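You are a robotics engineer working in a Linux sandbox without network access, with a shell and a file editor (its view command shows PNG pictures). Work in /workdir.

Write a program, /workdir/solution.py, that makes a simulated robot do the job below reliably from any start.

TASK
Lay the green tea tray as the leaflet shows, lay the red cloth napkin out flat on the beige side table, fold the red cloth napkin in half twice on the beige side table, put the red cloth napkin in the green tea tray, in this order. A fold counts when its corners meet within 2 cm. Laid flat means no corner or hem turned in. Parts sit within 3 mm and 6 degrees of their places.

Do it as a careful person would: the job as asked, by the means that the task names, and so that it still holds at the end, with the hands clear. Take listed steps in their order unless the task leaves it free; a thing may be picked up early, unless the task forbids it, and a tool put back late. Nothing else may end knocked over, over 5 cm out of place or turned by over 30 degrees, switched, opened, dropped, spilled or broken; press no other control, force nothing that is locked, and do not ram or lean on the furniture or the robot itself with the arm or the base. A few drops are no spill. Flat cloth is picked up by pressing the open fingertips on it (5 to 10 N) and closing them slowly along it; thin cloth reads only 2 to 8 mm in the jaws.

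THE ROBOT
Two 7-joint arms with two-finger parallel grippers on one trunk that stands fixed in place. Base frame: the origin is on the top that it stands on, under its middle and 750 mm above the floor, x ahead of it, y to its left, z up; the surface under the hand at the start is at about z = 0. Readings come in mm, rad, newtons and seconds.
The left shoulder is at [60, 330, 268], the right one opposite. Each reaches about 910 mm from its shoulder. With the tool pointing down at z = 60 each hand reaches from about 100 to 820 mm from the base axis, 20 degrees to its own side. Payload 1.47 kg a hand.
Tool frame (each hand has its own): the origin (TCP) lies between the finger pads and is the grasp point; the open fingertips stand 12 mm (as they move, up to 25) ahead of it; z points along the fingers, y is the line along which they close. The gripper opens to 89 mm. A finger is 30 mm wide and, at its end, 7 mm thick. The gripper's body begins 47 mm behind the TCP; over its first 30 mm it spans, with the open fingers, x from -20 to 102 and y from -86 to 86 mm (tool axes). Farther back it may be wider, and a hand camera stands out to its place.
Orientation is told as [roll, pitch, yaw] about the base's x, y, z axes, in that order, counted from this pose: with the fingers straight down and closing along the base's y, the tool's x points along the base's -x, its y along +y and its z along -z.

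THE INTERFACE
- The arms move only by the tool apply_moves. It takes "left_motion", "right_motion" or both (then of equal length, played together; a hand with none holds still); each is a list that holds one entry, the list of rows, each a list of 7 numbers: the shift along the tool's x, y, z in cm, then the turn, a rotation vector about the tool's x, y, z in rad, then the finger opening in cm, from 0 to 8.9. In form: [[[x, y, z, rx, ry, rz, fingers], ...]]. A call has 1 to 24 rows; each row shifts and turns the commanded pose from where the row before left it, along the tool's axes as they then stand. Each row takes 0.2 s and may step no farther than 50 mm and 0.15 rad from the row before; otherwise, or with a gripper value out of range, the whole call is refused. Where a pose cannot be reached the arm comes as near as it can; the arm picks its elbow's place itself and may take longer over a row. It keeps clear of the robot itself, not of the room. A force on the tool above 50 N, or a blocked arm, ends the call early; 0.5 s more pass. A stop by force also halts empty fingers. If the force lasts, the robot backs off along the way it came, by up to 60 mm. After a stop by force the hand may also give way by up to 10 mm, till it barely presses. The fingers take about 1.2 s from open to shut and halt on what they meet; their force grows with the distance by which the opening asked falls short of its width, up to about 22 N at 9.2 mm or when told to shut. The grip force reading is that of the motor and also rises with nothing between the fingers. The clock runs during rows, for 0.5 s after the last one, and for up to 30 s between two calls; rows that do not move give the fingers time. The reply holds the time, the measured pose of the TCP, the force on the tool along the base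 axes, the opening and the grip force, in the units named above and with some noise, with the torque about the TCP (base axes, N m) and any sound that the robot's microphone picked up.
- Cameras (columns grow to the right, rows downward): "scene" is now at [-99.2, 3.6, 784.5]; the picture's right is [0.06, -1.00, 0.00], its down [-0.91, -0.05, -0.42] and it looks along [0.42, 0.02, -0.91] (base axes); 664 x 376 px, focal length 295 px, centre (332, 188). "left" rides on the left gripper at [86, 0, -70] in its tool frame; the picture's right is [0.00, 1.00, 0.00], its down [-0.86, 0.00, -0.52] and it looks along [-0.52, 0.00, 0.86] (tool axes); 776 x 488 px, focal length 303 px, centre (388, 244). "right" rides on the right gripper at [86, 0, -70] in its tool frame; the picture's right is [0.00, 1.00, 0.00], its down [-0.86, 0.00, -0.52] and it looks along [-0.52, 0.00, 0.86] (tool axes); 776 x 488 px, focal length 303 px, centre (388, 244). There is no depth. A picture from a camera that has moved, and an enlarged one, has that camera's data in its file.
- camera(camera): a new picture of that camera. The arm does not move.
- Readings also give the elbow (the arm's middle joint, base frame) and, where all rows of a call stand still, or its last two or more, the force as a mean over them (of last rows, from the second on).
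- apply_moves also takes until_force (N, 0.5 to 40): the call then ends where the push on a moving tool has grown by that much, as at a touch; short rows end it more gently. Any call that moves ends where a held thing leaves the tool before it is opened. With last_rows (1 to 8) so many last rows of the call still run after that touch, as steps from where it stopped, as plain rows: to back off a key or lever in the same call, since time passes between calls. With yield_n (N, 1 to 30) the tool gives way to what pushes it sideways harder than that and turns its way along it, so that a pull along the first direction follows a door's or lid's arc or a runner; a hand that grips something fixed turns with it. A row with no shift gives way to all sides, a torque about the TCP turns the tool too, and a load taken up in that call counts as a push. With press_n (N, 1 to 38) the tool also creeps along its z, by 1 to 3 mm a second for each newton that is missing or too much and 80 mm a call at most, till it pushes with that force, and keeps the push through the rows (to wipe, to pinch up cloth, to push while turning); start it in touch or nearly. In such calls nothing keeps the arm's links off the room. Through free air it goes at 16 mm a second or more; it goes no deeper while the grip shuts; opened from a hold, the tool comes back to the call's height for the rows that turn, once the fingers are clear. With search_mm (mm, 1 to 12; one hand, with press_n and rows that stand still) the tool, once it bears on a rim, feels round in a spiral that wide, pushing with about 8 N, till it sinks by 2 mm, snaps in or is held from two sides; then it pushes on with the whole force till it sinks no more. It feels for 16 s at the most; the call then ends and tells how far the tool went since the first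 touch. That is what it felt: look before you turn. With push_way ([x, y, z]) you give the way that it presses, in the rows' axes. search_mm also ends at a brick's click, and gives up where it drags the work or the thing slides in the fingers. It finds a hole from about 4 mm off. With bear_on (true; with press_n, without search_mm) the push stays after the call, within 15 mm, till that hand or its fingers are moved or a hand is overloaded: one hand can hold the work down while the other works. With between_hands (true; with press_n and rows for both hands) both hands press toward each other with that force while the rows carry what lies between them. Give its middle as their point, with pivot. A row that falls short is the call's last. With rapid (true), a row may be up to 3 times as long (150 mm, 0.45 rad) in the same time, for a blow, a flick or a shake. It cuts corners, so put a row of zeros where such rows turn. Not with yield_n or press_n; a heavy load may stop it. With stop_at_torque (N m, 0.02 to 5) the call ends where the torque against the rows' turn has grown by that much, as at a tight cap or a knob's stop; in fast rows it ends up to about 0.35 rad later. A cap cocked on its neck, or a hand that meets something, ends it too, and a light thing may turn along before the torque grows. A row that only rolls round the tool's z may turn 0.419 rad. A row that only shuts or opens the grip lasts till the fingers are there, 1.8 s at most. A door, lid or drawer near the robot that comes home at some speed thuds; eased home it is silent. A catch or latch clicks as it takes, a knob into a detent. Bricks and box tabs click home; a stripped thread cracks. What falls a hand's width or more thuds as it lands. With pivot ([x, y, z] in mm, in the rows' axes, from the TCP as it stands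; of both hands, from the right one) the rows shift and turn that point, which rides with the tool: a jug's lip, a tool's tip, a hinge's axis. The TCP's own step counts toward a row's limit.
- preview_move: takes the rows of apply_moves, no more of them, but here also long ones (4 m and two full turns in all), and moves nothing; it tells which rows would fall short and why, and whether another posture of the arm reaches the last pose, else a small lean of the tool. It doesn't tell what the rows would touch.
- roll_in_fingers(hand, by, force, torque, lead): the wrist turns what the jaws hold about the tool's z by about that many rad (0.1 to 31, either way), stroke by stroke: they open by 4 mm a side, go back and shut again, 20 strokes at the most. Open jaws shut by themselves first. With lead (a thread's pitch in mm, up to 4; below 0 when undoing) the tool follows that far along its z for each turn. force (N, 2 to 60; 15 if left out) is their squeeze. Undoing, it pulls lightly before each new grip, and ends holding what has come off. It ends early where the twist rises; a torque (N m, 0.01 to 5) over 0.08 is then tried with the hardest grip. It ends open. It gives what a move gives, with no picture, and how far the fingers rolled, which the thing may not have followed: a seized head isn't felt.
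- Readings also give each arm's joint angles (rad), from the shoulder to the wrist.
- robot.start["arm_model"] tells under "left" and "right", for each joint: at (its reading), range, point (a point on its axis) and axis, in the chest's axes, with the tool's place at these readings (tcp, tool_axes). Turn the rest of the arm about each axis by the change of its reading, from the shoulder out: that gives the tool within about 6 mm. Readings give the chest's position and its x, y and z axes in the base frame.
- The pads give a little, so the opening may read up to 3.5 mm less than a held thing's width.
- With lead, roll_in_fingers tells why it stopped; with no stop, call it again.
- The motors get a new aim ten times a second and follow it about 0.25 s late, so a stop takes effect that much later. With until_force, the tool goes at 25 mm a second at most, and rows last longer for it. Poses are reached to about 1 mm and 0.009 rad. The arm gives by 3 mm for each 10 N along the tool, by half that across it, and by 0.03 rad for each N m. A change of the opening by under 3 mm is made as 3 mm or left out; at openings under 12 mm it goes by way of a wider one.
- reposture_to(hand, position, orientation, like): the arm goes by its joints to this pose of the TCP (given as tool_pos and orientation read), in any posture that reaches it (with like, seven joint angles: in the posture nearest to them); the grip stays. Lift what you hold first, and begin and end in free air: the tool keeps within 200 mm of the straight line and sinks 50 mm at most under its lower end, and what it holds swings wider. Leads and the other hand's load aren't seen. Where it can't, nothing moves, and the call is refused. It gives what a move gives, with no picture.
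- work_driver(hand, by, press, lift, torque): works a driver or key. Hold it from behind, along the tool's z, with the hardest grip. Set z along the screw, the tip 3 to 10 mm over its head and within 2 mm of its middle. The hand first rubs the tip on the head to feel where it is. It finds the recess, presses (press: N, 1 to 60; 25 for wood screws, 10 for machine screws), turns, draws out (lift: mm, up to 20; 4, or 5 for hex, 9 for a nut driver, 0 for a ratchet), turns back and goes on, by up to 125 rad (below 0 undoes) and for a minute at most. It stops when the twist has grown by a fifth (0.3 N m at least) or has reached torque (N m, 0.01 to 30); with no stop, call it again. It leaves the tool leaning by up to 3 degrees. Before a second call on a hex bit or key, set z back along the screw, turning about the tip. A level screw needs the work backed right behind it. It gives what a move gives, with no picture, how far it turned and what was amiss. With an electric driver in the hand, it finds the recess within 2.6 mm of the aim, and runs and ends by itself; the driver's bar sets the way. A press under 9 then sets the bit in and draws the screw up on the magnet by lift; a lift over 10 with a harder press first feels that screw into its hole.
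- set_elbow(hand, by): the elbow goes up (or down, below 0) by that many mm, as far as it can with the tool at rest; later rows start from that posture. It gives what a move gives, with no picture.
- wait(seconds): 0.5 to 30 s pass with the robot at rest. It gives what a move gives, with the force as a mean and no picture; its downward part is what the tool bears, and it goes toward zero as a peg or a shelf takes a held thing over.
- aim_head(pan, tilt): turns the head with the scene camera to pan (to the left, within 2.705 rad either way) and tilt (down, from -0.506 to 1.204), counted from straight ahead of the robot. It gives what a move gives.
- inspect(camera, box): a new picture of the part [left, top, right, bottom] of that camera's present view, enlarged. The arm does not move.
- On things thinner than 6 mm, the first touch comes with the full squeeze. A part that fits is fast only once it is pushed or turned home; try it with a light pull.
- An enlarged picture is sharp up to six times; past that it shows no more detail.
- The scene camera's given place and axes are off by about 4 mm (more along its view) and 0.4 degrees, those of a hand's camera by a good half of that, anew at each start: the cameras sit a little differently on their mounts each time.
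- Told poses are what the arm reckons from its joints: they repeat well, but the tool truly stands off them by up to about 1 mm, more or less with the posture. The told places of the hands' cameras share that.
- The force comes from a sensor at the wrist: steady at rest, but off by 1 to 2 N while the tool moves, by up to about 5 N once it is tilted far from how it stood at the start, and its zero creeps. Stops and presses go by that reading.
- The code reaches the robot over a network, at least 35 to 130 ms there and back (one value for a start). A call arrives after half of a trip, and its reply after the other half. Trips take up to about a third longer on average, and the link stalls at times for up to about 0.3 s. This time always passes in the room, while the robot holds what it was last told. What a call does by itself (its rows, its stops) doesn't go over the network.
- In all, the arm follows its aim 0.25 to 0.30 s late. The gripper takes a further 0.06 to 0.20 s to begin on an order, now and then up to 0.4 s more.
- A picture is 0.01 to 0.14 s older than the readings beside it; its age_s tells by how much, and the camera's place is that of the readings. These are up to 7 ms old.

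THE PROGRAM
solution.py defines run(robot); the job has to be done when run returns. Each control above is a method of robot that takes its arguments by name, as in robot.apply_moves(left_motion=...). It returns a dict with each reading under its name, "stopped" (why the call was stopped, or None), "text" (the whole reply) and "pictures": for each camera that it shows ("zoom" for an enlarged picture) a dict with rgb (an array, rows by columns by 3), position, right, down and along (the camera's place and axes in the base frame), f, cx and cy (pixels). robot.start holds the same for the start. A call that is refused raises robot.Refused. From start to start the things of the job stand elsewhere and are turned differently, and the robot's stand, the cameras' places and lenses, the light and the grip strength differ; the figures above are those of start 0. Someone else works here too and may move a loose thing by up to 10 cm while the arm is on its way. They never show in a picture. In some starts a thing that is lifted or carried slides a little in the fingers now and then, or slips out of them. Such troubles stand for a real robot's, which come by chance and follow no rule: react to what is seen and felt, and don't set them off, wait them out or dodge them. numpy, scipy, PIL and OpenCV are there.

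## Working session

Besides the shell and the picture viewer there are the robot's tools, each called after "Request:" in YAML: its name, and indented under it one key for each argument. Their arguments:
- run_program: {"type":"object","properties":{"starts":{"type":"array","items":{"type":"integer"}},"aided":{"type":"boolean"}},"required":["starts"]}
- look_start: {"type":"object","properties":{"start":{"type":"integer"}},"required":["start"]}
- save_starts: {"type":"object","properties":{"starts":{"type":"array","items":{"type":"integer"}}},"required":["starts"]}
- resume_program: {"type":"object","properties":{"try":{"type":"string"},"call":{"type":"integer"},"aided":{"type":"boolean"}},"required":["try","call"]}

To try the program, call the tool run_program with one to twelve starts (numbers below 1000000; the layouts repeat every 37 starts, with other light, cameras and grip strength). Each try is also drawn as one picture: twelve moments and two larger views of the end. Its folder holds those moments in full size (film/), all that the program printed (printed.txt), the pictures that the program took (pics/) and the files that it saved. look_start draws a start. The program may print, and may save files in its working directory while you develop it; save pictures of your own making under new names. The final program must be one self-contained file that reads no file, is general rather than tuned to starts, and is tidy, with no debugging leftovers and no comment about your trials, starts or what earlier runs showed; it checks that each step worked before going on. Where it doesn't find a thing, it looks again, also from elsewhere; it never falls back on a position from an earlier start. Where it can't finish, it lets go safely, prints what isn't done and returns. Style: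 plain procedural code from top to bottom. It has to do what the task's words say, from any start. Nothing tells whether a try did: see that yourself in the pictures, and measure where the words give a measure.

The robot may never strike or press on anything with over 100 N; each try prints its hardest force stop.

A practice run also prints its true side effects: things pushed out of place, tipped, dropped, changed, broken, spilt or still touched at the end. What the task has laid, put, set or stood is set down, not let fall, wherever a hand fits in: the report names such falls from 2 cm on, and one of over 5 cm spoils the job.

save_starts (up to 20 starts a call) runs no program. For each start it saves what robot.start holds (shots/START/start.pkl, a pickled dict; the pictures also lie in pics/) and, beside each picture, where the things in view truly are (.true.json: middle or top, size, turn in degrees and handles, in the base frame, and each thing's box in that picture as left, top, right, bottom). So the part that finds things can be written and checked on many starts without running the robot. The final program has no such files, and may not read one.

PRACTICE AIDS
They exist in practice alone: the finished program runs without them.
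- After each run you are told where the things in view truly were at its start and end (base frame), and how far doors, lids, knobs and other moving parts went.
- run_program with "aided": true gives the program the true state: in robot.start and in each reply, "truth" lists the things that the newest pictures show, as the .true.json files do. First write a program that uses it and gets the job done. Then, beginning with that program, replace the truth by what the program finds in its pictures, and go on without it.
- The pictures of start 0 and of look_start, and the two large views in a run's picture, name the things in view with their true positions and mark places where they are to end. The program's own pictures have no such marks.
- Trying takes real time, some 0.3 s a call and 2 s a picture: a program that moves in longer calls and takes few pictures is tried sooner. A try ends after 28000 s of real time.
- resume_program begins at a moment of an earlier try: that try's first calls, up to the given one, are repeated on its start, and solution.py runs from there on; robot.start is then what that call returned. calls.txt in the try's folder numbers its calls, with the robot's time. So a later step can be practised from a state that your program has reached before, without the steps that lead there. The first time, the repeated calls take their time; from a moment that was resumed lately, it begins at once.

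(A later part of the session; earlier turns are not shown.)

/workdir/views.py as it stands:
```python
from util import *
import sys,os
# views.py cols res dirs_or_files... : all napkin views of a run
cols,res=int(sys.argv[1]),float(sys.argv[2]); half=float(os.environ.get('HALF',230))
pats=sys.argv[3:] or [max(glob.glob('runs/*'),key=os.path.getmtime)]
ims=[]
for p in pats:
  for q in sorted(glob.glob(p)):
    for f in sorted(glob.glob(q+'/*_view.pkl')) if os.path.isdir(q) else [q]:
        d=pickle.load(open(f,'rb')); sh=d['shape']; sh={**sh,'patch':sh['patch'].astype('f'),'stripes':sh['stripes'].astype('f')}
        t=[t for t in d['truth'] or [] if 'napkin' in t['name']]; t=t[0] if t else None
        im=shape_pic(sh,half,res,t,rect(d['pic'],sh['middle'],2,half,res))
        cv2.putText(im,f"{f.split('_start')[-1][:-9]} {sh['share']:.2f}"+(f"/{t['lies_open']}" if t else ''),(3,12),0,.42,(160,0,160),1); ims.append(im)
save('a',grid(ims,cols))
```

```bash
cd /workdir; cat util.py; for n in 1 6 7 8 9 12 14; do echo "=== $n"; grep -v "elbow\|true\|front\|set down\|sight" runs/067_start$n/log.txt | sed -n '/TRAY DONE/,$p' | grep -v "  ==" | cut -c1-220; done
```

```text
import json,cv2,numpy as np,pickle,glob
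exec(open('/workdir/src/base.py').read())
exec(open('/workdir/src/see.py').read())
np.set_printoptions(precision=2,suppress=True,linewidth=170)
def load(png):
    p=json.load(open(png[:-4]+'.json'))
    p={k:(np.array(v) if isinstance(v,list) else v) for k,v in p.items()}
    p['camera']=png;p['rgb']=cv2.imread(png)[:,:,::-1].copy(); return p
def rect(pic,c,z,half,res):
    g=np.arange(-half,half+1e-6,res)
    X,Y=np.meshgrid(c[0]-g,c[1]-g,indexing='ij')
    uv=project(pic,np.stack([X,Y,np.full_like(X,z)],-1)).astype('f')
    return cv2.remap(pic['rgb'],uv[...,0]-.5,uv[...,1]-.5,cv2.INTER_LINEAR)
def save(name,im): cv2.imwrite('/workdir/v/'+name+'.png',np.ascontiguousarray(im[:,:,::-1]) if im.ndim==3 else im)
def grid(ims,cols):
    ims=list(ims)
    h=max(i.shape[0] for i in ims);w=max(i.shape[1] for i in ims)
    ims=[np.pad(i if i.ndim==3 else np.dstack([i]*3),((0,h-i.shape[0]),(0,w-i.shape[1]),(0,0))) for i in ims]
    while len(ims)%cols: ims.append(ims[0]*0)
    return np.vstack([np.hstack(ims[i:i+cols]) for i in range(0,len(ims),cols)])
def circ(c,r,z,n=90):
    a=np.linspace(0,2*np.pi,n); return np.stack([c[0]+r*np.cos(a),c[1]+r*np.sin(a),np.full(n,z)],-1)
def draw(im,pic,P,col=(255,0,255),k=1):
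    uv=(project(pic,P)*k-.5)*16
    cv2.polylines(im,[uv.astype(np.int32)],False,col,1,cv2.LINE_AA,4)
exec(open('/workdir/src/napsee.py').read())
def shape_pic(shape,half=250,res=1.0,d=None,rgb=None):
    c=shape['middle']; 
    if rgb is None:
        g=np.arange(-half,half,res); X,Y=np.meshgrid(c[0]-g,c[1]-g,indexing='ij'); P=np.dstack([X,Y])
        im=np.dstack([read(shape,'patch',P)*150+read(shape,'stripes',P)*100,read(shape,'stripes',P)*200,0*X]).astype(np.uint8)
    else: im=rgb.copy()
    px=lambda q:(int((half-(q[1]-c[1]))/res),int((half-(q[0]-c[0]))/res))
    for q,h in zip(shape['outline'],shape['hidden']):
        if h: cv2.circle(im,px(q),1,(0,0,255),-1)
    for t in tips_of(shape):
        cv2.line(im,px(t['p']),px(t['p']+28*heading(t['way'])),(0,255,0),1); cv2.putText(im,f"{np.degrees(t['angle']):.0f}/{t['square']:.1f}",tuple(np.array(px(t['p']))+[-25,-4]),0,.45,(0,70,0) if rgb is not None else (0,255,0),1)
    for i,p in enumerate(d['own_corners'] if d else []):
        cv2.circle(im,px(p),3,(0,255,255),1); cv2.putText(im,f'{i}:{int(p[2])}',tuple(np.array(px(p))+[4,10]),0,.4,(0,0,255),1)
    return im
=== 1
398 TRAY DONE 9.0
403   saw 0.16 [232.33 100.41] 0.67 0 [([183, 350], 96, 0.2), ([194, 423], 102, 0.2), ([290, 208], 102, 0.9), ([320, 245], 130, 0.4), ([234, 254], 132, 0.3)]
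403 HANG [290.64 208.01] 0.91
403 lane [ 360.   -164.38] -1.72 (470.0, 440) free 64.65 lies 40.73
426 pinch {'left': (2.0, 26.4, 46.0)}
446   saw 0.27 [343.15 124.43] 0.63 0 [([336, 163], 77, 0.2), ([362, -195], 85, 0.2), ([438, 93], 113, 0.4)]
446 SPREAD_BY_TIPS 1.7 [array([438.86,  93.73]), array([ 362.64, -195.49])]
446 lane [550.   115.62] 0.3 (347.79999999999995, 308) free 4.12 lies 9.53
469 pinch {'left': (3.2, 28.3, 46.0), 'right': (2.0, 28.0, 46.0)}
478 taut 291.79
498   saw 0.54 [313.25 236.15] 0.72 0 [([594, -32], 67, 0.1), ([515, 285], 82, 0.5), ([361, 1], 95, 1.0), ([371, 231], 125, 0.2)]
498 SPREAD_BY_TIPS 2.34 [array([515.99, 285.44]), array([361.45,   1.74])]
498 lane [230.   -34.38] 3.59 (347.79999999999995, 308) free 2.17 lies -3.51
541 pinch {'left': (2.8, 27.9, 46.0), 'right': (2.4, 28.4, 46.0)}
548 taut 295.91
571   saw 0.54 [297.04 286.12] 0.63 0 [([140, 108], 53, 0.0), ([280, -187], 55, 0.0), ([453, 55], 87, 1.0), ([170, -17], 119, 0.3)]
571 SPREAD_BY_TIPS 2.33 [array([453.49,  55.72]), array([ 280.98, -187.43])]
571 lane [550.   115.62] 0.3 (347.79999999999995, 308) free 4.12 lies 9.53
602 pinch {'left': (2.0, 27.2, 46.0), 'right': (2.8, 27.6, 46.0)}
608 taut 228.86
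628   saw 0.82 [309.33 302.22] 0.87 0 [([621, 9], 33, 0.0), ([531, 253], 84, 1.0), ([241, 171], 97, 1.0), ([355, -107], 102, 0.9)]
628 SPREAD_BY_TIPS 2.72 [array([241.2 , 171.88]), array([ 355.89, -107.9 ])]
628 lane [230.   -34.38] 3.59 (347.79999999999995, 308) free 2.17 lies -3.51
657 pinch {'left': (2.4, 27.6, 46.0), 'right': (2.0, 25.9, 46.0)}
662 taut 254.6
681   saw 0.82 [304.93 297.32] 0.9 0 [([153, 84], 44, 0.0), ([274, -173], 74, 0.2), ([540, -66], 87, 1.0), ([421, 214], 88, 1.0)]
681 SPREAD_BY_HEM 5.18 [array([421.64, 214.39]), array([540.88, -66.68])]
681 lane [560.   115.62] 0.3 (370.0, 308) free 8.43 lies 3.46
704 pinch {'left': (2.0, 25.6, 44.0), 'right': (2.4, 13.3, 44.0)}
710 taut 194.0
735   saw 0.93 [310.48 308.52] 0.96 0 [([618, -20], 89, 0.9), ([230, 177], 91, 1.0), ([526, 271], 94, 1.0), ([339, -107], 103, 1.0)]
735 SPREAD_BY_HEM 5.16 [array([230.72, 177.91]), array([ 339.22, -107.84])]
735 lane [210.    -4.38] 3.44 (370.0, 308) free 4.76 lies -16.53
755 pinch {'left': (2.0, 28.0, 44.0), 'right': (2.0, 27.8, 44.0)}
761 taut 194.27
783   saw 0.95 [314.01 311.43] 0.97 0 [([533, -74], 93, 1.0), ([457, 220], 95, 1.0), ([155, 149], 98, 1.0), ([240, -151], 101, 1.0)]
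783 FOLD1
783 lane [470.     5.62] -0.3 (260.0, 178) free 4.76 lies 36.91
809 pinch {'left': (1.6, 28.3, 38.0), 'right': (2.0, 27.7, 38.0)}
825   saw 0.92 [310.26 307.82] 0.95 0 [([527, -74], 92, 0.8), ([456, 215], 98, 1.0), ([232, -145], 98, 1.0), ([163, 152], 100, 1.0)]
825 SPREAD_BY_HEM 4.84 [array([527.27, -74.44]), array([ 232.52, -145.24])]
825 lane [560.   115.62] 0.3 (370.0, 308) free 8.43 lies 3.46
846 pinch {'left': (2.0, 27.9, 44.0), 'right': (2.0, 27.3, 44.0)}
855 taut 194.63
879   saw 0.94 [319.95 307.73] 0.94 0 [([339, -130], 94, 1.0), ([611, -20], 95, 0.8), ([235, 162], 96, 1.0), ([519, 272], 98, 1.0)]
879 FOLD1
879 lane [470.     5.62] -0.3 (260.0, 178) free 4.76 lies 36.91
907 pinch {'left': (1.2, 24.9, 38.0), 'right': (2.0, 27.7, 38.0)}
923   saw 0.89 [313.98 299.96] 0.94 0 [([244, 168], 93, 1.0), ([339, -124], 94, 1.0), ([609, -17], 95, 0.9), ([510, 268], 98, 1.0)]
923 SPREAD_BY_HEM 5.19 [array([244.19, 168.85]), array([ 339.17, -124.32])]
923 lane [210.    -4.38] 3.44 (370.0, 308) free 4.76 lies -16.53
948 pinch {'left': (2.0, 27.8, 44.0), 'right': (2.0, 26.1, 44.0)}
955 taut 204.57
981   saw 0.92 [314.83 304.14] 0.95 0 [([516, -65], 96, 1.0), ([146, 126], 98, 1.0), ([430, 232], 98, 1.0), ([233, -141], 115, 0.3)]
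981 SPREAD_BY_HEM 5.19 [array([430.9 , 232.28]), array([516.56, -65.75])]
981 lane [560.   115.62] 0.3 (370.0, 308) free 8.43 lies 3.46
1006 pinch {'left': (2.0, 27.7, 44.0), 'right': (2.0, 28.0, 44.0)}
1011 taut 194.5
1037   saw 0.93 [311.58 309.84] 0.95 0 [([611, -26], 95, 0.8), ([237, 158], 95, 1.0), ([524, 269], 102, 1.0), ([343, -121], 112, 0.9)]
1037 SPREAD_BY_HEM 5.02 [array([524.02, 269.72]), array([611.07, -26.74])]
1037 lane [560.   115.62] 0.3 (370.0, 308) free 8.43 lies 3.46
1079 pinch {'left': (2.0, 27.7, 44.0), 'right': (2.0, 28.5, 44.0)}
1085 taut 194.82
1112   saw 0.94 [313.07 309.9 ] 0.96 0 [([235, 168], 95, 1.0), ([611, -22], 98, 0.9), ([522, 275], 98, 1.0), ([331, -113], 108, 1.0)]
1112 FOLD1
1112 lane [470.     5.62] -0.3 (260.0, 178) free 4.76 lies 36.91
1142 pinch {'left': (1.6, 22.1, 38.0), 'right': (2.0, 27.6, 38.0)}
1157   saw 0.89 [316.19 297.46] 0.94 0 [([609, -19], 96, 0.9), ([254, 178], 101, 1.0), ([517, 271], 104, 1.0), ([331, -106], 112, 0.6)]
1157 SPREAD_BY_HEM 5.12 [array([517.95, 271.26]), array([609.61, -19.18])]
1157 lane [560.   115.62] 0.3 (370.0, 308) free 8.43 lies 3.46
1184 pinch {'left': (2.0, 27.8, 44.0), 'right': (2.0, 28.5, 44.0)}
1192 taut 210.3
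1220   saw 0.95 [313.51 309.91] 0.97 0 [([238, 185], 96, 1.0), ([614, -23], 99, 1.0), ([526, 275], 103, 1.0), ([324, -104], 109, 1.0)]
1220 FOLD1
1220 lane [470.     5.62] -0.3 (260.0, 178) free 4.76 lies 36.91
1252 pinch {'left': (1.6, 26.7, 38.0), 'right': (2.0, 28.3, 38.0)}
1268   saw 0.9 [313.22 302.52] 0.94 0 [([254, 191], 96, 1.0), ([611, -18], 98, 1.0), ([520, 274], 101, 1.0), ([322, -97], 108, 1.0)]
1268 SPREAD_BY_HEM 5.19 [array([520.98, 274.24]), array([611.24, -18.98])]
1268 lane [560.   115.62] 0.3 (370.0, 308) free 8.43 lies 3.46
1290 pinch {'left': (2.0, 27.8, 44.0), 'right': (2.0, 27.3, 44.0)}
1298 taut 209.6
1316 END 51.0
=== 6
373 TRAY DONE 8.7
381   saw 0.18 [218.69 128.8 ] 0.64 0 [([142, 489], 88, 0.1), ([326, 334], 98, 0.2), ([206, 361], 118, 0.2), ([193, 504], 125, 0.0), ([306, 442], 133, 0.2)]
381 HANG [326.05 334.8 ] 0.55
381 lane [370.   -25.13] -1.57 (470.0, 440) free 66.22 lies 28.71
398 pinch {'left': (2.0, 27.9, 46.0)}
418   saw 0.33 [298.51 139.11] 0.79 0 [([304, -44], 91, 0.9), ([348, 253], 102, 1.0), ([365, -48], 117, 0.2), ([430, 47], 128, 0.1)]
418 SPREAD_BY_TIPS 2.68 [array([348.27, 253.36]), array([304.29, -44.59])]
418 lane [250.   274.87] 2.54 (347.79999999999995, 308) free 1.84 lies -3.93
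448 pinch {'left': (1.6, 27.9, 46.0), 'right': (2.0, 28.3, 46.0)}
453 taut 251.65
473   saw 0.78 [301.61 295.41] 0.87 0 [([153, 165], 64, 0.1), ([312, 413], 72, 0.4), ([556, 247], 90, 1.0), ([358, 28], 93, 0.4)]
473 SPREAD_BY_TIPS 2.32 [array([556.94, 247.98]), array([358.36,  28.85])]
473 lane [580.   294.87] 0.0 (370.0, 308) free 3.3 lies 23.34
498 pinch {'left': (2.0, 28.0, 46.0), 'right': (0.0, 22.1, 46.0)}
530 pinch {'right': (2.0, 27.9, 54.0)}
537 taut 248.61
547 TEXT apply_moves ['right hand out of reach, approached as far as the arm can: row 1 (row 1: the arm is stretched; short by 6.0 mm and 0.0 rad)']
549 TEXT apply_moves ['right hand out of reach, approached as far as the arm can: row 2 (row 2: the arm is stretched; short by 24.0 mm and 0.0 rad)']
560   saw 0.73 [303.22 284.42] 0.84 0 [([605, 439], 71, 0.6), ([597, 175], 77, 0.3), ([302, 412], 91, 1.0), ([394, 133], 95, 0.3)]
560 SPREAD_BY_TIPS 2.33 [array([302.92, 412.23]), array([394.71, 133.63])]
560 lane [250.   274.87] 2.54 (347.79999999999995, 308) free 1.84 lies -3.93
586 pinch {'left': (2.0, 28.0, 46.0), 'right': (3.2, 27.9, 46.0)}
594 taut 241.81
615   saw 0.71 [302.29 277.89] 0.84 0 [([302, 402], 81, 0.7), ([523, 194], 88, 1.0), ([348, 31], 115, 0.6), ([156, 172], 115, 0.3)]
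615 SPREAD_BY_HEM 4.79 [array([302.  , 402.44]), array([523.5 , 194.97])]
615 lane [580.   274.87] -0.15 (370.0, 308) free 7.63 lies 14.87
641 pinch {'left': (2.0, 28.2, 44.0), 'right': (2.0, 27.7, 44.0)}
648 taut 193.88
676   saw 0.76 [310.12 289.91] 0.84 0 [([281, 195], 93, 0.2), ([559, 120], 98, 1.0), ([619, 425], 100, 1.0)]
676 SPREAD_BY_HEM 5.19 [array([619.1, 425.7]), array([559.87, 120.2 ])]
676 lane [580.   274.87] -0.15 (370.0, 308) free 7.63 lies 14.87
699 pinch {'left': (2.0, 25.0, 44.0), 'right': (2.4, 28.0, 44.0)}
702 TEXT apply_moves ['right hand out of reach, approached as far as the arm can: row 5 (row 5: the arm is stretched; short by 7.0 mm and 0.0 rad)']
707 taut 209.92
735   saw 0.85 [308.05 307.84] 0.89 0 [([317, 435], 48, 0.2), ([275, 157], 88, 0.9), ([570, 119], 88, 1.0), ([612, 422], 100, 1.0)]
735 SPREAD_BY_HEM 5.17 [array([612.6, 422.7]), array([570.87, 119.05])]
735 lane [580.   274.87] -0.15 (370.0, 308) free 7.63 lies 14.87
758 pinch {'left': (2.0, 22.6, 44.0), 'right': (2.0, 28.4, 44.0)}
760 TEXT apply_moves ['right hand out of reach, approached as far as the arm can: row 5 (row 5: the arm is stretched; short by 19.0 mm and 0.017 rad)']
764 taut 210.54
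791   saw 0.87 [313.8 310.4] 0.89 0 [([320, 445], 48, 0.2), ([263, 169], 90, 1.0), ([612, 424], 98, 1.0), ([560, 114], 98, 1.0)]
791 SPREAD_BY_HEM 5.2 [array([612.52, 424.3 ]), array([560.02, 114.28])]
791 lane [580.   274.87] -0.15 (370.0, 308) free 7.63 lies 14.87
832 pinch {'left': (2.0, 27.8, 44.0), 'right': (2.0, 28.2, 44.0)}
839 taut 212.44
867   saw 0.87 [312.89 308.65] 0.89 0 [([323, 437], 52, 0.2), ([273, 159], 95, 1.0), ([612, 425], 100, 1.0), ([576, 123], 104, 1.0)]
867 SPREAD_BY_HEM 5.2 [array([612.9 , 425.43]), array([576.45, 123.12])]
867 lane [580.   274.87] -0.15 (370.0, 308) free 7.63 lies 14.87
897 pinch {'left': (2.0, 28.0, 44.0), 'right': (2.0, 25.8, 44.0)}
899 TEXT apply_moves ['right hand out of reach, approached as far as the arm can: row 5 (row 5: the arm is stretched; short by 11.0 mm and 0.017 rad)']
904 taut 211.65
931   saw 0.87 [312.48 305.46] 0.9 0 [([314, 427], 49, 0.2), ([279, 149], 92, 1.0), ([612, 427], 95, 1.0), ([578, 124], 103, 1.0)]
931 SPREAD_BY_HEM 5.2 [array([612.55, 427.27]), array([578.28, 124.96])]
931 lane [580.   274.87] -0.15 (370.0, 308) free 7.63 lies 14.87
955 pinch {'left': (2.0, 28.3, 44.0), 'right': (2.0, 27.0, 44.0)}
957 TEXT apply_moves ['right hand out of reach, approached as far as the arm can: row 3 (row 3: the arm is stretched; short by 10.0 mm and 0.0 rad)']
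962 taut 224.52
991   saw 0.84 [310.22 306.57] 0.88 0 [([323, 448], 44, 0.1), ([270, 180], 90, 0.5), ([613, 425], 95, 1.0), ([573, 124], 100, 1.0)]
991 SPREAD_BY_HEM 5.19 [array([613.94, 425.89]), array([573.52, 124.7 ])]
991 lane [580.   274.87] -0.15 (370.0, 308) free 7.63 lies 14.87
1019 pinch {'left': (2.0, 26.9, 44.0), 'right': (2.0, 27.9, 44.0)}
1021 TEXT apply_moves ['right hand out of reach, approached as far as the arm can: row 5 (row 5: the arm is stretched; short by 14.0 mm and 0.017 rad)']
1025 taut 211.23
1052   saw 0.89 [314.2  310.68] 0.9 0 [([315, 434], 39, 0.1), ([269, 159], 95, 1.0), ([615, 422], 98, 1.0), ([573, 112], 99, 1.0)]
1052 SPREAD_BY_HEM 5.2 [array([615.58, 422.72]), array([573.82, 113.  ])]
1052 lane [580.   274.87] -0.15 (370.0, 308) free 7.63 lies 14.87
1094 pinch {'left': (2.0, 27.5, 44.0), 'right': (2.0, 26.4, 44.0)}
1102 taut 210.75
1130   saw 0.88 [313.16 308.72] 0.91 0 [([310, 436], 45, 0.1), ([271, 157], 94, 1.0), ([614, 422], 97, 1.0), ([574, 118], 109, 1.0)]
1130 SPREAD_BY_HEM 5.2 [array([614.07, 422.74]), array([574.97, 118.64])]
1130 lane [580.   274.87] -0.15 (370.0, 308) free 7.63 lies 14.87
1159 pinch {'left': (2.0, 21.8, 44.0), 'right': (2.0, 27.9, 44.0)}
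1160 TEXT apply_moves ['right hand out of reach, approached as far as the arm can: row 5 (row 5: the arm is stretched; short by 15.0 mm and 0.017 rad)']
1166 taut 211.7
1192   saw 0.88 [313.04 308.08] 0.91 0 [([307, 436], 58, 0.2), ([272, 156], 90, 1.0), ([615, 421], 95, 1.0), ([573, 116], 102, 1.0)]
1192 SPREAD_BY_HEM 5.2 [array([615.6, 421.2]), array([573.86, 116.04])]
1192 lane [580.   274.87] -0.15 (370.0, 308) free 7.63 lies 14.87
1227 pinch {'left': (2.0, 26.6, 44.0), 'right': (2.0, 27.9, 44.0)}
1229 TEXT apply_moves ['right hand out of reach, approached as far as the arm can: row 5 (row 5: the arm is stretched; short by 10.0 mm and 0.0 rad)']
1233 taut 210.67
1258   saw 0.9 [313.47 310.05] 0.92 0 [([270, 157], 91, 1.0), ([308, 436], 95, 0.3), ([614, 424], 101, 1.0), ([573, 118], 110, 1.0)]
1258 SPREAD_BY_HEM 5.2 [array([614.06, 424.25]), array([573.73, 118.43])]
1258 lane [580.   274.87] -0.15 (370.0, 308) free 7.63 lies 14.87
1288 pinch {'left': (2.0, 27.7, 44.0), 'right': (2.0, 28.2, 44.0)}
1290 TEXT apply_moves ['right hand out of reach, approached as far as the arm can: row 5 (row 5: the arm is stretched; short by 15.0 mm and 0.0 rad)']
1295 taut 211.02
1313 END 52.8
=== 7
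339 TRAY DONE 7.8
346   saw 0.18 [209.68 129.21] 0.68 0 [([269, 226], 95, 0.5), ([184, 305], 101, 0.3), ([194, 436], 120, 0.5), ([304, 261], 126, 0.1)]
< truncated lines 215-363 >
....12, 509.2 ]), array([407.9 , 272.37])]
1066 lane [520.   346.78] 0.0 (347.79999999999995, 308) free 1.05 lies -4.93
1092 pinch {'left': (2.3, 24.5, 46.0), 'right': (1.6, 28.4, 46.0)}
1098 taut 264.31
1111 TEXT apply_moves ['right hand out of reach, approached as far as the arm can: row 5 (row 5: the arm is stretched; short by 24.0 mm and 0.0 rad)']
1111 END 50.4
=== 9
373 TRAY DONE 8.3
377   saw 0.16 [186.13 129.67] 0.66 0 [([293, 251], 96, 0.2), ([212, 317], 120, 0.3), ([216, 447], 122, 0.4)]
377 HANG [293.59 251.  ] 0.55
377 lane [360.   -74.28] -1.72 (470.0, 440) free 72.5 lies 37.66
393 pinch {'left': (6.4, 7.3, 46.0)}
412   saw 0.28 [283.57 132.8 ] 0.73 0 [([471, 133], 94, 0.9), ([336, -110], 98, 0.3), ([346, 177], 99, 0.1), ([308, -4], 117, 0.1)]
412 SPREAD_BY_TIPS 2.28 [array([471.81, 133.35]), array([ 336.69, -110.98])]
412 lane [580.   235.72] -0.15 (370.0, 308) free 12.43 lies 24.99
450 pinch {'left': (2.3, 27.5, 46.0), 'right': (5.2, 7.0, 46.0)}
457 taut 268.6
478   saw 0.32 [317.43 173.58] 0.57 0 [([564, 74], 67, 0.1), ([629, 382], 97, 0.4), ([443, 340], 107, 1.0)]
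478 SPREAD_BY_TIPS 2.34 [array([443.65, 340.26]), array([564.38,  74.2 ])]
478 lane [230.   305.72] 2.84 (370.0, 308) free 8.58 lies 13.81
509 pinch {'left': (2.0, 27.9, 46.0), 'right': (12.5, 21.2, 46.0)}
516 taut 242.52
535   saw 0.39 [281.19 226.25] 0.61 0 [([256, 450], 81, 0.6), ([167, 183], 90, 0.2), ([446, 306], 93, 0.7)]
535 SPREAD_BY_TIPS 1.96 [array([256.71, 450.34]), array([167.8 , 183.95])]
535 lane [230.   305.72] 2.84 (370.0, 308) free 8.58 lies 13.81
568 pinch {'left': (2.3, 27.8, 46.0), 'right': (3.5, 28.5, 46.0)}
575 taut 232.48
597   saw 0.34 [269.71 233.3 ] 0.54 0 [([164, 193], 55, 0.1), ([240, 448], 72, 0.1), ([436, 288], 94, 1.0)]
597 HANG [436.49 288.31] 0.98
597 lane [360.   -74.28] -1.72 (470.0, 440) free 72.5 lies 37.66
612 pinch {'left': (3.2, 28.1, 46.0)}
633   saw 0.38 [362.8 184. ] 0.57 0 [([507, 52], 79, 0.2), ([372, 262], 82, 0.5), ([342, -105], 87, 0.2), ([447, 207], 121, 0.2), ([316, 180], 126, 0.4)]
633 SPREAD_BY_TIPS 1.76 [array([316.36, 180.15]), array([ 342.08, -105.78])]
633 lane [230.   305.72] 2.84 (370.0, 308) free 8.58 lies 13.81
658 pinch {'left': (3.5, 27.7, 46.0), 'right': (3.5, 28.1, 46.0)}
664 taut 244.25
682   saw 0.69 [298.76 258.43] 0.89 0 [([155, 176], 64, 0.1), ([254, 451], 79, 0.4), ([499, 371], 87, 1.0), ([366, 101], 94, 0.3)]
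682 SPREAD_BY_TIPS 2.34 [array([499.81, 371.84]), array([366.35, 101.11])]
682 lane [580.   235.72] -0.15 (370.0, 308) free 12.43 lies 24.99
707 pinch {'left': (2.0, 27.7, 46.0), 'right': (2.3, 27.6, 46.0)}
712 taut 247.63
734   saw 0.8 [312.25 303.96] 0.83 0 [([623, 374], 28, 0.0), ([562, 86], 70, 0.0), ([302, 94], 101, 0.9), ([335, 396], 118, 0.2)]
734 SPREAD_BY_TIPS 1.98 [array([335.91, 396.18]), array([302.8,  94.9])]
734 lane [230.   305.72] 2.84 (370.0, 308) free 8.58 lies 13.81
756 pinch {'left': (2.0, 28.0, 46.0), 'right': (2.3, 26.5, 46.0)}
762 taut 249.28
782   saw 0.82 [309.3 294.4] 0.9 0 [([178, 181], 82, 0.1), ([428, 100], 82, 0.5), ([538, 392], 83, 1.0), ([249, 451], 100, 0.2)]
782 SPREAD_BY_TIPS 2.34 [array([538.26, 392.95]), array([428.36, 100.5 ])]
782 lane [580.   235.72] -0.15 (370.0, 308) free 12.43 lies 24.99
808 pinch {'left': (2.0, 28.1, 46.0), 'right': (2.0, 28.0, 46.0)}
813 taut 248.67
833   saw 0.8 [305.83 303.6 ] 0.86 0 [([623, 376], 38, 0.0), ([579, 89], 89, 0.2), ([313, 96], 99, 0.3), ([327, 387], 118, 0.6)]
833 SPREAD_BY_TIPS 1.93 [array([327.9 , 387.21]), array([313.75,  96.43])]
833 lane [230.   305.72] 2.84 (370.0, 308) free 8.58 lies 13.81
871 pinch {'left': (0.0, 23.1, 46.0), 'right': (2.3, 28.0, 46.0)}
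903 pinch {'left': (2.0, 27.9, 54.0)}
909 taut 251.87
930   saw 0.79 [306.43 285.3 ] 0.89 0 [([178, 176], 62, 0.0), ([532, 390], 80, 1.0), ([426, 99], 88, 0.3), ([267, 447], 101, 0.2)]
930 SPREAD_BY_TIPS 2.33 [array([532.21, 390.03]), array([426.93,  99.5 ])]
930 lane [580.   235.72] -0.15 (370.0, 308) free 12.43 lies 24.99
959 pinch {'left': (2.0, 27.5, 46.0), 'right': (11.6, 19.8, 46.0)}
964 taut 245.69
988   saw 0.74 [304.83 285.73] 0.84 0 [([623, 376], 33, 0.0), ([592, 105], 71, 0.0), ([304, 105], 91, 0.3), ([325, 375], 110, 0.4)]
988 SPREAD_BY_TIPS 1.76 [array([325.31, 375.07]), array([304.49, 105.69])]
988 lane [230.   305.72] 2.84 (370.0, 308) free 8.58 lies 13.81
1023 pinch {'left': (1.7, 28.2, 46.0), 'right': (2.0, 27.9, 46.0)}
1029 taut 241.41
1048   saw 0.8 [307.4  298.68] 0.86 0 [([538, 386], 76, 0.8), ([169, 191], 80, 0.2), ([428, 97], 90, 0.4), ([284, 440], 111, 0.3)]
1048 SPREAD_BY_TIPS 2.15 [array([538.25, 386.47]), array([428.22,  97.02])]
1048 lane [580.   235.72] -0.15 (370.0, 308) free 12.43 lies 24.99
1080 pinch {'left': (2.0, 27.7, 46.0), 'right': (2.0, 27.9, 46.0)}
1086 taut 249.21
1107   saw 0.79 [304.19 283.48] 0.91 0 [([618, 375], 43, 0.0), ([590, 102], 85, 0.1), ([291, 117], 95, 0.3), ([329, 382], 123, 0.3)]
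1107 SPREAD_BY_TIPS 1.81 [array([291.91, 117.79]), array([590.53, 102.71])]
1107 lane [230.   305.72] 2.84 (370.0, 308) free 8.58 lies 13.81
1114 TEXT apply_moves ['right hand out of reach, approached as far as the arm can: row 14 (row 14: the arm would meet the other arm; short by 24.0 mm and 0.052 rad)']
1114 TEXT apply_moves ['right hand out of reach, approached as far as the arm can: row 1 (row 1: the arm would meet the other arm; short by 38.0 mm and 0.035 rad)']
1114 END 45.5
=== 12
375 TRAY DONE 8.8
382   saw 0.23 [231.05 145.88] 0.68 0 [([154, 502], 103, 0.5), ([333, 307], 103, 0.2), ([171, 349], 106, 1.0), ([347, 354], 122, 0.0), ([268, 320], 130, 0.1)]
382 HANG [333.33 307.68] 0.55
382 lane [370.   -74.45] -1.57 (470.0, 440) free 67.03 lies 25.08
405 pinch {'left': (1.6, 27.9, 46.0)}
424   saw 0.47 [345.21 202.81] 0.67 0 [([338, -77], 81, 0.2), ([430, 299], 101, 1.0), ([274, 196], 129, 0.4)]
424 SPREAD_BY_TIPS 1.85 [array([430.3 , 299.98]), array([338.55, -77.87])]
424 lane [570.   235.55] -0.15 (370.0, 308) free 4.74 lies 21.46
450 pinch {'left': (1.9, 26.9, 46.0), 'right': (9.9, 17.4, 46.0)}
458 lane [500.   165.55] -0.3 (280.0, 245) free 8.4 lies 27.9
461 taut 358.27
478   saw 0.42 [299.33 255.16] 0.55 0 [([436, -16], 77, 0.2), ([570, 332], 92, 0.1), ([311, 201], 97, 1.0)]
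478 HANG [311.57 201.54] 1.0
478 lane [370.   -74.45] -1.57 (470.0, 440) free 67.03 lies 25.08
493 pinch {'left': (1.9, 27.3, 46.0)}
519   saw 0.48 [422.67 175.56] 0.64 0 [([366, -105], 21, 0.0), ([461, 319], 104, 1.0), ([276, 89], 111, 0.6), ([360, -70], 113, 0.0), ([515, 250], 131, 0.4)]
519 SPREAD_BY_TIPS 2.38 [array([461.91, 319.96]), array([276.59,  89.39])]
519 lane [230.   295.55] 2.84 (347.79999999999995, 308) free 9.6 lies 18.46
567 pinch {'left': (2.5, 27.3, 46.0), 'right': (4.3, 3.3, 46.0)}
573 taut 272.93
595   saw 0.68 [300.53 296.5 ] 0.75 0 [([250, 451], 53, 0.1), ([172, 171], 72, 0.2), ([510, 308], 87, 0.8)]
595 SPREAD_BY_TIPS 1.9 [array([250.73, 451.54]), array([172.01, 171.16])]
595 lane [230.   295.55] 2.84 (347.79999999999995, 308) free 9.6 lies 18.46
621 pinch {'left': (2.5, 28.6, 46.0), 'right': (2.8, 27.9, 46.0)}
627 taut 269.66
647   saw 0.71 [304.46 297.42] 0.78 0 [([245, 448], 60, 0.3), ([167, 164], 64, 0.1), ([514, 295], 93, 1.0), ([376, 84], 125, 0.6)]
647 SPREAD_BY_TIPS 1.9 [array([245.83, 448.62]), array([167.57, 164.49])]
647 lane [230.   295.55] 2.84 (347.79999999999995, 308) free 9.6 lies 18.46
679 pinch {'left': (1.9, 27.6, 46.0), 'right': (2.5, 28.1, 46.0)}
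685 taut 250.57
704   saw 0.67 [300.65 282.83] 0.78 0 [([238, 446], 29, 0.0), ([166, 168], 63, 0.1), ([495, 288], 92, 1.0), ([350, 81], 123, 0.6)]
704 HANG [495.98 288.29] 1.0
704 lane [370.   -74.45] -1.57 (470.0, 440) free 67.03 lies 25.08
722 pinch {'left': (1.9, 27.9, 46.0)}
744   saw 0.41 [342.69 182.21] 0.66 0 [([369, -98], 58, 0.3), ([487, 183], 126, 0.2), ([317, 244], 129, 0.3)]
744 SPREAD_BY_TIPS 1.59 [array([487.47, 183.35]), array([369.78, -98.99])]
744 lane [570.   235.55] -0.15 (370.0, 308) free 4.74 lies 21.46
776 pinch {'left': (2.5, 28.1, 46.0), 'right': (1.9, 27.6, 46.0)}
782 taut 283.07
802   saw 0.63 [297.17 285.1 ] 0.73 0 [([581, 90], 62, 0.1), ([319, 209], 94, 1.0), ([612, 391], 101, 0.3), ([448, 428], 126, 0.6)]
802 SPREAD_BY_TIPS 1.9 [array([612.7, 391.1]), array([581.23,  90.5 ])]
802 lane [570.   235.55] -0.15 (370.0, 308) free 4.74 lies 21.46
826 pinch {'left': (8.1, 14.6, 46.0), 'right': (2.8, 28.1, 46.0)}
834 taut 278.34
854   saw 0.61 [303.34 275.05] 0.72 0 [([568, 79], 56, 0.1), ([323, 206], 95, 1.0), ([617, 379], 120, 0.5), ([460, 421], 129, 0.6)]
854 SPREAD_BY_TIPS 1.87 [array([617.94, 379.99]), array([569.  ,  79.77])]
854 lane [570.   235.55] -0.15 (370.0, 308) free 4.74 lies 21.46
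887 pinch {'left': (2.5, 28.4, 46.0), 'right': (2.5, 28.0, 46.0)}
893 taut 265.87
912   saw 0.58 [314.1  247.46] 0.73 0 [([570, 71], 71, 0.4), ([334, 174], 96, 1.0), ([609, 382], 99, 0.4), ([460, 400], 120, 0.6)]
912 SPREAD_BY_TIPS 1.9 [array([609.59, 382.18]), array([570.2,  71.9])]
912 lane [570.   235.55] -0.15 (370.0, 308) free 4.74 lies 21.46
960 pinch {'left': (2.5, 27.8, 46.0), 'right': (2.8, 27.8, 46.0)}
966 taut 267.06
985   saw 0.49 [307.41 222.98] 0.71 0 [([627, 372], 60, 0.3), ([569, 79], 72, 0.2), ([363, 178], 88, 0.4), ([478, 406], 130, 0.6)]
985 SPREAD_BY_TIPS 1.9 [array([627.85, 372.75]), array([569.94,  79.24])]
985 lane [570.   235.55] -0.15 (370.0, 308) free 4.74 lies 21.46
992   saw 0.49 [306.32 220.14] 0.72 0 [([567, 78], 71, 0.4), ([624, 370], 72, 0.4), ([363, 178], 83, 0.2), ([478, 406], 131, 0.6)]
992 SPREAD_BY_TIPS 1.9 [array([624.38, 370.7 ]), array([567.36,  78.19])]
992 lane [570.   235.55] -0.15 (370.0, 308) free 4.74 lies 21.46
1034 pinch {'left': (6.8, 11.1, 46.0), 'right': (2.8, 27.8, 46.0)}
1040 taut 255.64
1060   saw 0.46 [293.9  214.08] 0.73 0 [([630, 382], 42, 0.1), ([559, 95], 62, 0.0), ([376, 180], 92, 0.4), ([478, 403], 130, 0.5)]
1060 SPREAD_BY_TIPS 1.84 [array([478.43, 403.42]), array([559.23,  95.51])]
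1060 lane [570.   235.55] -0.15 (370.0, 308) free 4.74 lies 21.46
1093 pinch {'left': (1.6, 28.5, 46.0), 'right': (3.1, 27.5, 46.0)}
1100 taut 309.44
1119   saw 0.36 [260.44 249.14] 0.55 0 [([585, 61], 70, 0.1), ([596, 405], 95, 0.1), ([412, 238], 104, 0.3)]
1119 HANG [585.07  61.08] 0.55
1119 lane [370.   -74.45] -1.57 (470.0, 440) free 67.03 lies 25.08
1135 pinch {'left': (10.5, 17.3, 46.0)}
1154 END 51.2
=== 14
357 TRAY DONE 8.5
363   saw 0.2 [260.57 119.05] 0.63 0 [([233, 420], 93, 0.1), ([320, 171], 99, 0.1), ([263, 223], 123, 0.1)]
363 HANG [320.6 171.5] 0.55
363 lane [ 360.   -164.28] -1.72 (470.0, 440) free 80.54 lies 40.46
378 pinch {'left': (10.8, 21.6, 46.0)}
397   saw 0.29 [272.21 170.5 ] 0.62 0 [([302, 48], 90, 0.2), ([379, -173], 98, 0.2), ([334, -168], 105, 0.1), ([471, 88], 107, 0.2)]
397 SPREAD_BY_TIPS 1.89 [array([471.72,  88.52]), array([ 379.73, -173.58])]
397 lane [570.   125.72] 0.3 (370.0, 308) free 4.93 lies 18.46
417 STOP apply_moves stopped in row 7 (right hand): the held thing left the tool; the commanded pose is now the measured one
421 pinch {'left': (1.5, 27.9, 46.0), 'right': (7.5, 27.7, 46.0)}
429 taut 240.05
452   saw 0.25 [300.82 119.08] 0.68 0 [([438, 178], 98, 1.0), ([607, -27], 102, 0.1), ([496, 255], 107, 0.3), ([638, 5], 112, 0.2), ([489, 46], 115, 0.5), ([549, 7], 130, 0.1)]
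452 SPREAD_BY_TIPS 1.89 [array([496.74, 255.35]), array([607.56, -28.  ])]
452 lane [570.   125.72] 0.3 (370.0, 308) free 4.93 lies 18.46
494 pinch {'left': (2.5, 28.5, 46.0), 'right': (4.0, 2.6, 46.0)}
503 taut 295.52
525   saw 0.34 [322.17 197.81] 0.53 0 [([515, 278], 58, 0.0), ([660, -5], 90, 0.3), ([428, 25], 93, 1.0), ([420, 147], 100, 1.0)]
525 SPREAD_BY_TIPS 2.29 [array([420.51, 147.68]), array([660.96,  -5.9 ])]
525 lane [250.   215.72] 2.69 (347.79999999999995, 308) free 3.71 lies 16.49
558 pinch {'left': (2.0, 28.1, 46.0), 'right': (2.5, 27.8, 46.0)}
568 taut 256.82
588   saw 0.3 [275.97 224.57] 0.48 0 [([283, 357], 42, 0.0), ([170, 104], 81, 0.1), ([213, 90], 116, 0.1), ([473, 248], 116, 0.2)]
588 SPREAD_BY_TIPS 1.25 [array([473.34, 248.78]), array([213.02,  90.07])]
588 lane [570.   125.72] 0.3 (370.0, 308) free 4.93 lies 18.46
628 pinch {'left': (2.5, 27.9, 46.0), 'right': (2.8, 28.3, 46.0)}
637 taut 298.92
662   saw 0.45 [351.08 202.29] 0.63 0 [([531, 294], 89, 0.1), ([404, 129], 94, 1.0), ([421, 13], 99, 1.0), ([644, -27], 105, 0.3), ([599, -53], 119, 0.3)]
662 SPREAD_BY_TIPS 2.34 [array([531.94, 295.  ]), array([421.17,  13.2 ])]
662 lane [250.   215.72] 2.69 (347.79999999999995, 308) free 3.71 lies 16.49
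686 pinch {'left': (12.0, 21.8, 46.0), 'right': (2.5, 27.6, 46.0)}
692 taut 265.26
716   saw 0.86 [319.06 293.56] 0.91 0 [([300, 355], 94, 0.3), ([426, -30], 95, 1.0), ([171, 103], 98, 0.2), ([560, 251], 102, 1.0)]
716 SPREAD_BY_HEM 5.15 [array([560.31, 251.84]), array([426.04, -30.43])]
716 lane [560.   125.72] 0.3 (370.0, 308) free 8.43 lies 19.53
759 pinch {'left': (2.0, 27.6, 44.0), 'right': (2.5, 27.6, 44.0)}
767 taut 210.67
792   saw 0.96 [317.81 311.64] 0.96 0 [([613, -7], 96, 0.3), ([528, 285], 98, 1.0), ([336, -104], 119, 1.0), ([261, 201], 129, 0.3)]
792 SPREAD_BY_TIPS 2.35 [array([528.32, 285.33]), array([613.27,  -7.43])]
792 lane [570.   125.72] 0.3 (370.0, 308) free 4.93 lies 18.46
825 pinch {'left': (2.5, 24.0, 46.0), 'right': (2.0, 27.4, 46.0)}
831 taut 254.61
853   saw 0.9 [317.13 307.46] 0.91 0 [([545, 273], 59, 0.2), ([629, -4], 90, 1.0), ([346, -104], 109, 1.0)]
853 SPREAD_BY_TIPS 2.73 [array([629.23,  -5.  ]), array([ 346.58, -104.28])]
853 lane [570.   125.72] 0.3 (370.0, 308) free 4.93 lies 18.46
881 STOP apply_moves stopped in row 1 (left hand): the held thing left the tool; the commanded pose is now the measured one
881 pinch {'left': (0.0, 15.3, 46.0), 'right': (2.5, 27.6, 46.0)}
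905 pinch {'left': (2.0, 27.8, 54.0)}
915 taut 261.64
936   saw 0.84 [309.98 299.74] 0.9 0 [([285, 246], 91, 1.0), ([555, 279], 94, 0.2), ([620, 0], 96, 0.6), ([322, -28], 133, 0.3)]
936 SPREAD_BY_TIPS 2.05 [array([285.07, 246.4 ]), array([322.26, -28.99])]
936 lane [250.   215.72] 2.69 (347.79999999999995, 308) free 3.71 lies 16.49
966 pinch {'left': (2.5, 28.0, 46.0), 'right': (0.0, 22.6, 46.0)}
982 pinch {'right': (2.8, 28.2, 54.0)}
988 taut 235.6
1007   saw 0.77 [305.   302.26] 0.83 0 [([288, 343], 55, 0.1), ([380, -42], 87, 0.8), ([173, 112], 102, 0.2), ([554, 208], 103, 1.0)]
1007 SPREAD_BY_TIPS 2.56 [array([554.93, 208.04]), array([380.08, -42.45])]
1007 lane [570.   125.72] 0.3 (370.0, 308) free 4.93 lies 18.46
1042 pinch {'left': (2.0, 26.9, 46.0), 'right': (2.5, 27.7, 46.0)}
1049 taut 245.58
1068   saw 0.73 [300.94 284.67] 0.84 0 [([627, 2], 58, 0.2), ([513, 256], 93, 0.3), ([265, 199], 95, 1.0), ([348, -68], 104, 0.2)]
1068 SPREAD_BY_TIPS 2.3 [array([265.34, 199.62]), array([348.01, -68.24])]
1068 lane [250.   215.72] 2.69 (347.79999999999995, 308) free 3.71 lies 16.49
1112 pinch {'left': (2.5, 28.0, 46.0), 'right': (2.5, 25.0, 46.0)}
1118 taut 237.54
1128 END 50.3
```

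```bash
cd /workdir; HALF=230 python3 views.py 6 1.5 runs/067_start9 runs/067_start12; cp v/a.png v/b.png; HALF=230 python3 views.py 6 1.5 runs/067_start14 runs/067_start8
```

```text
(no output)
```

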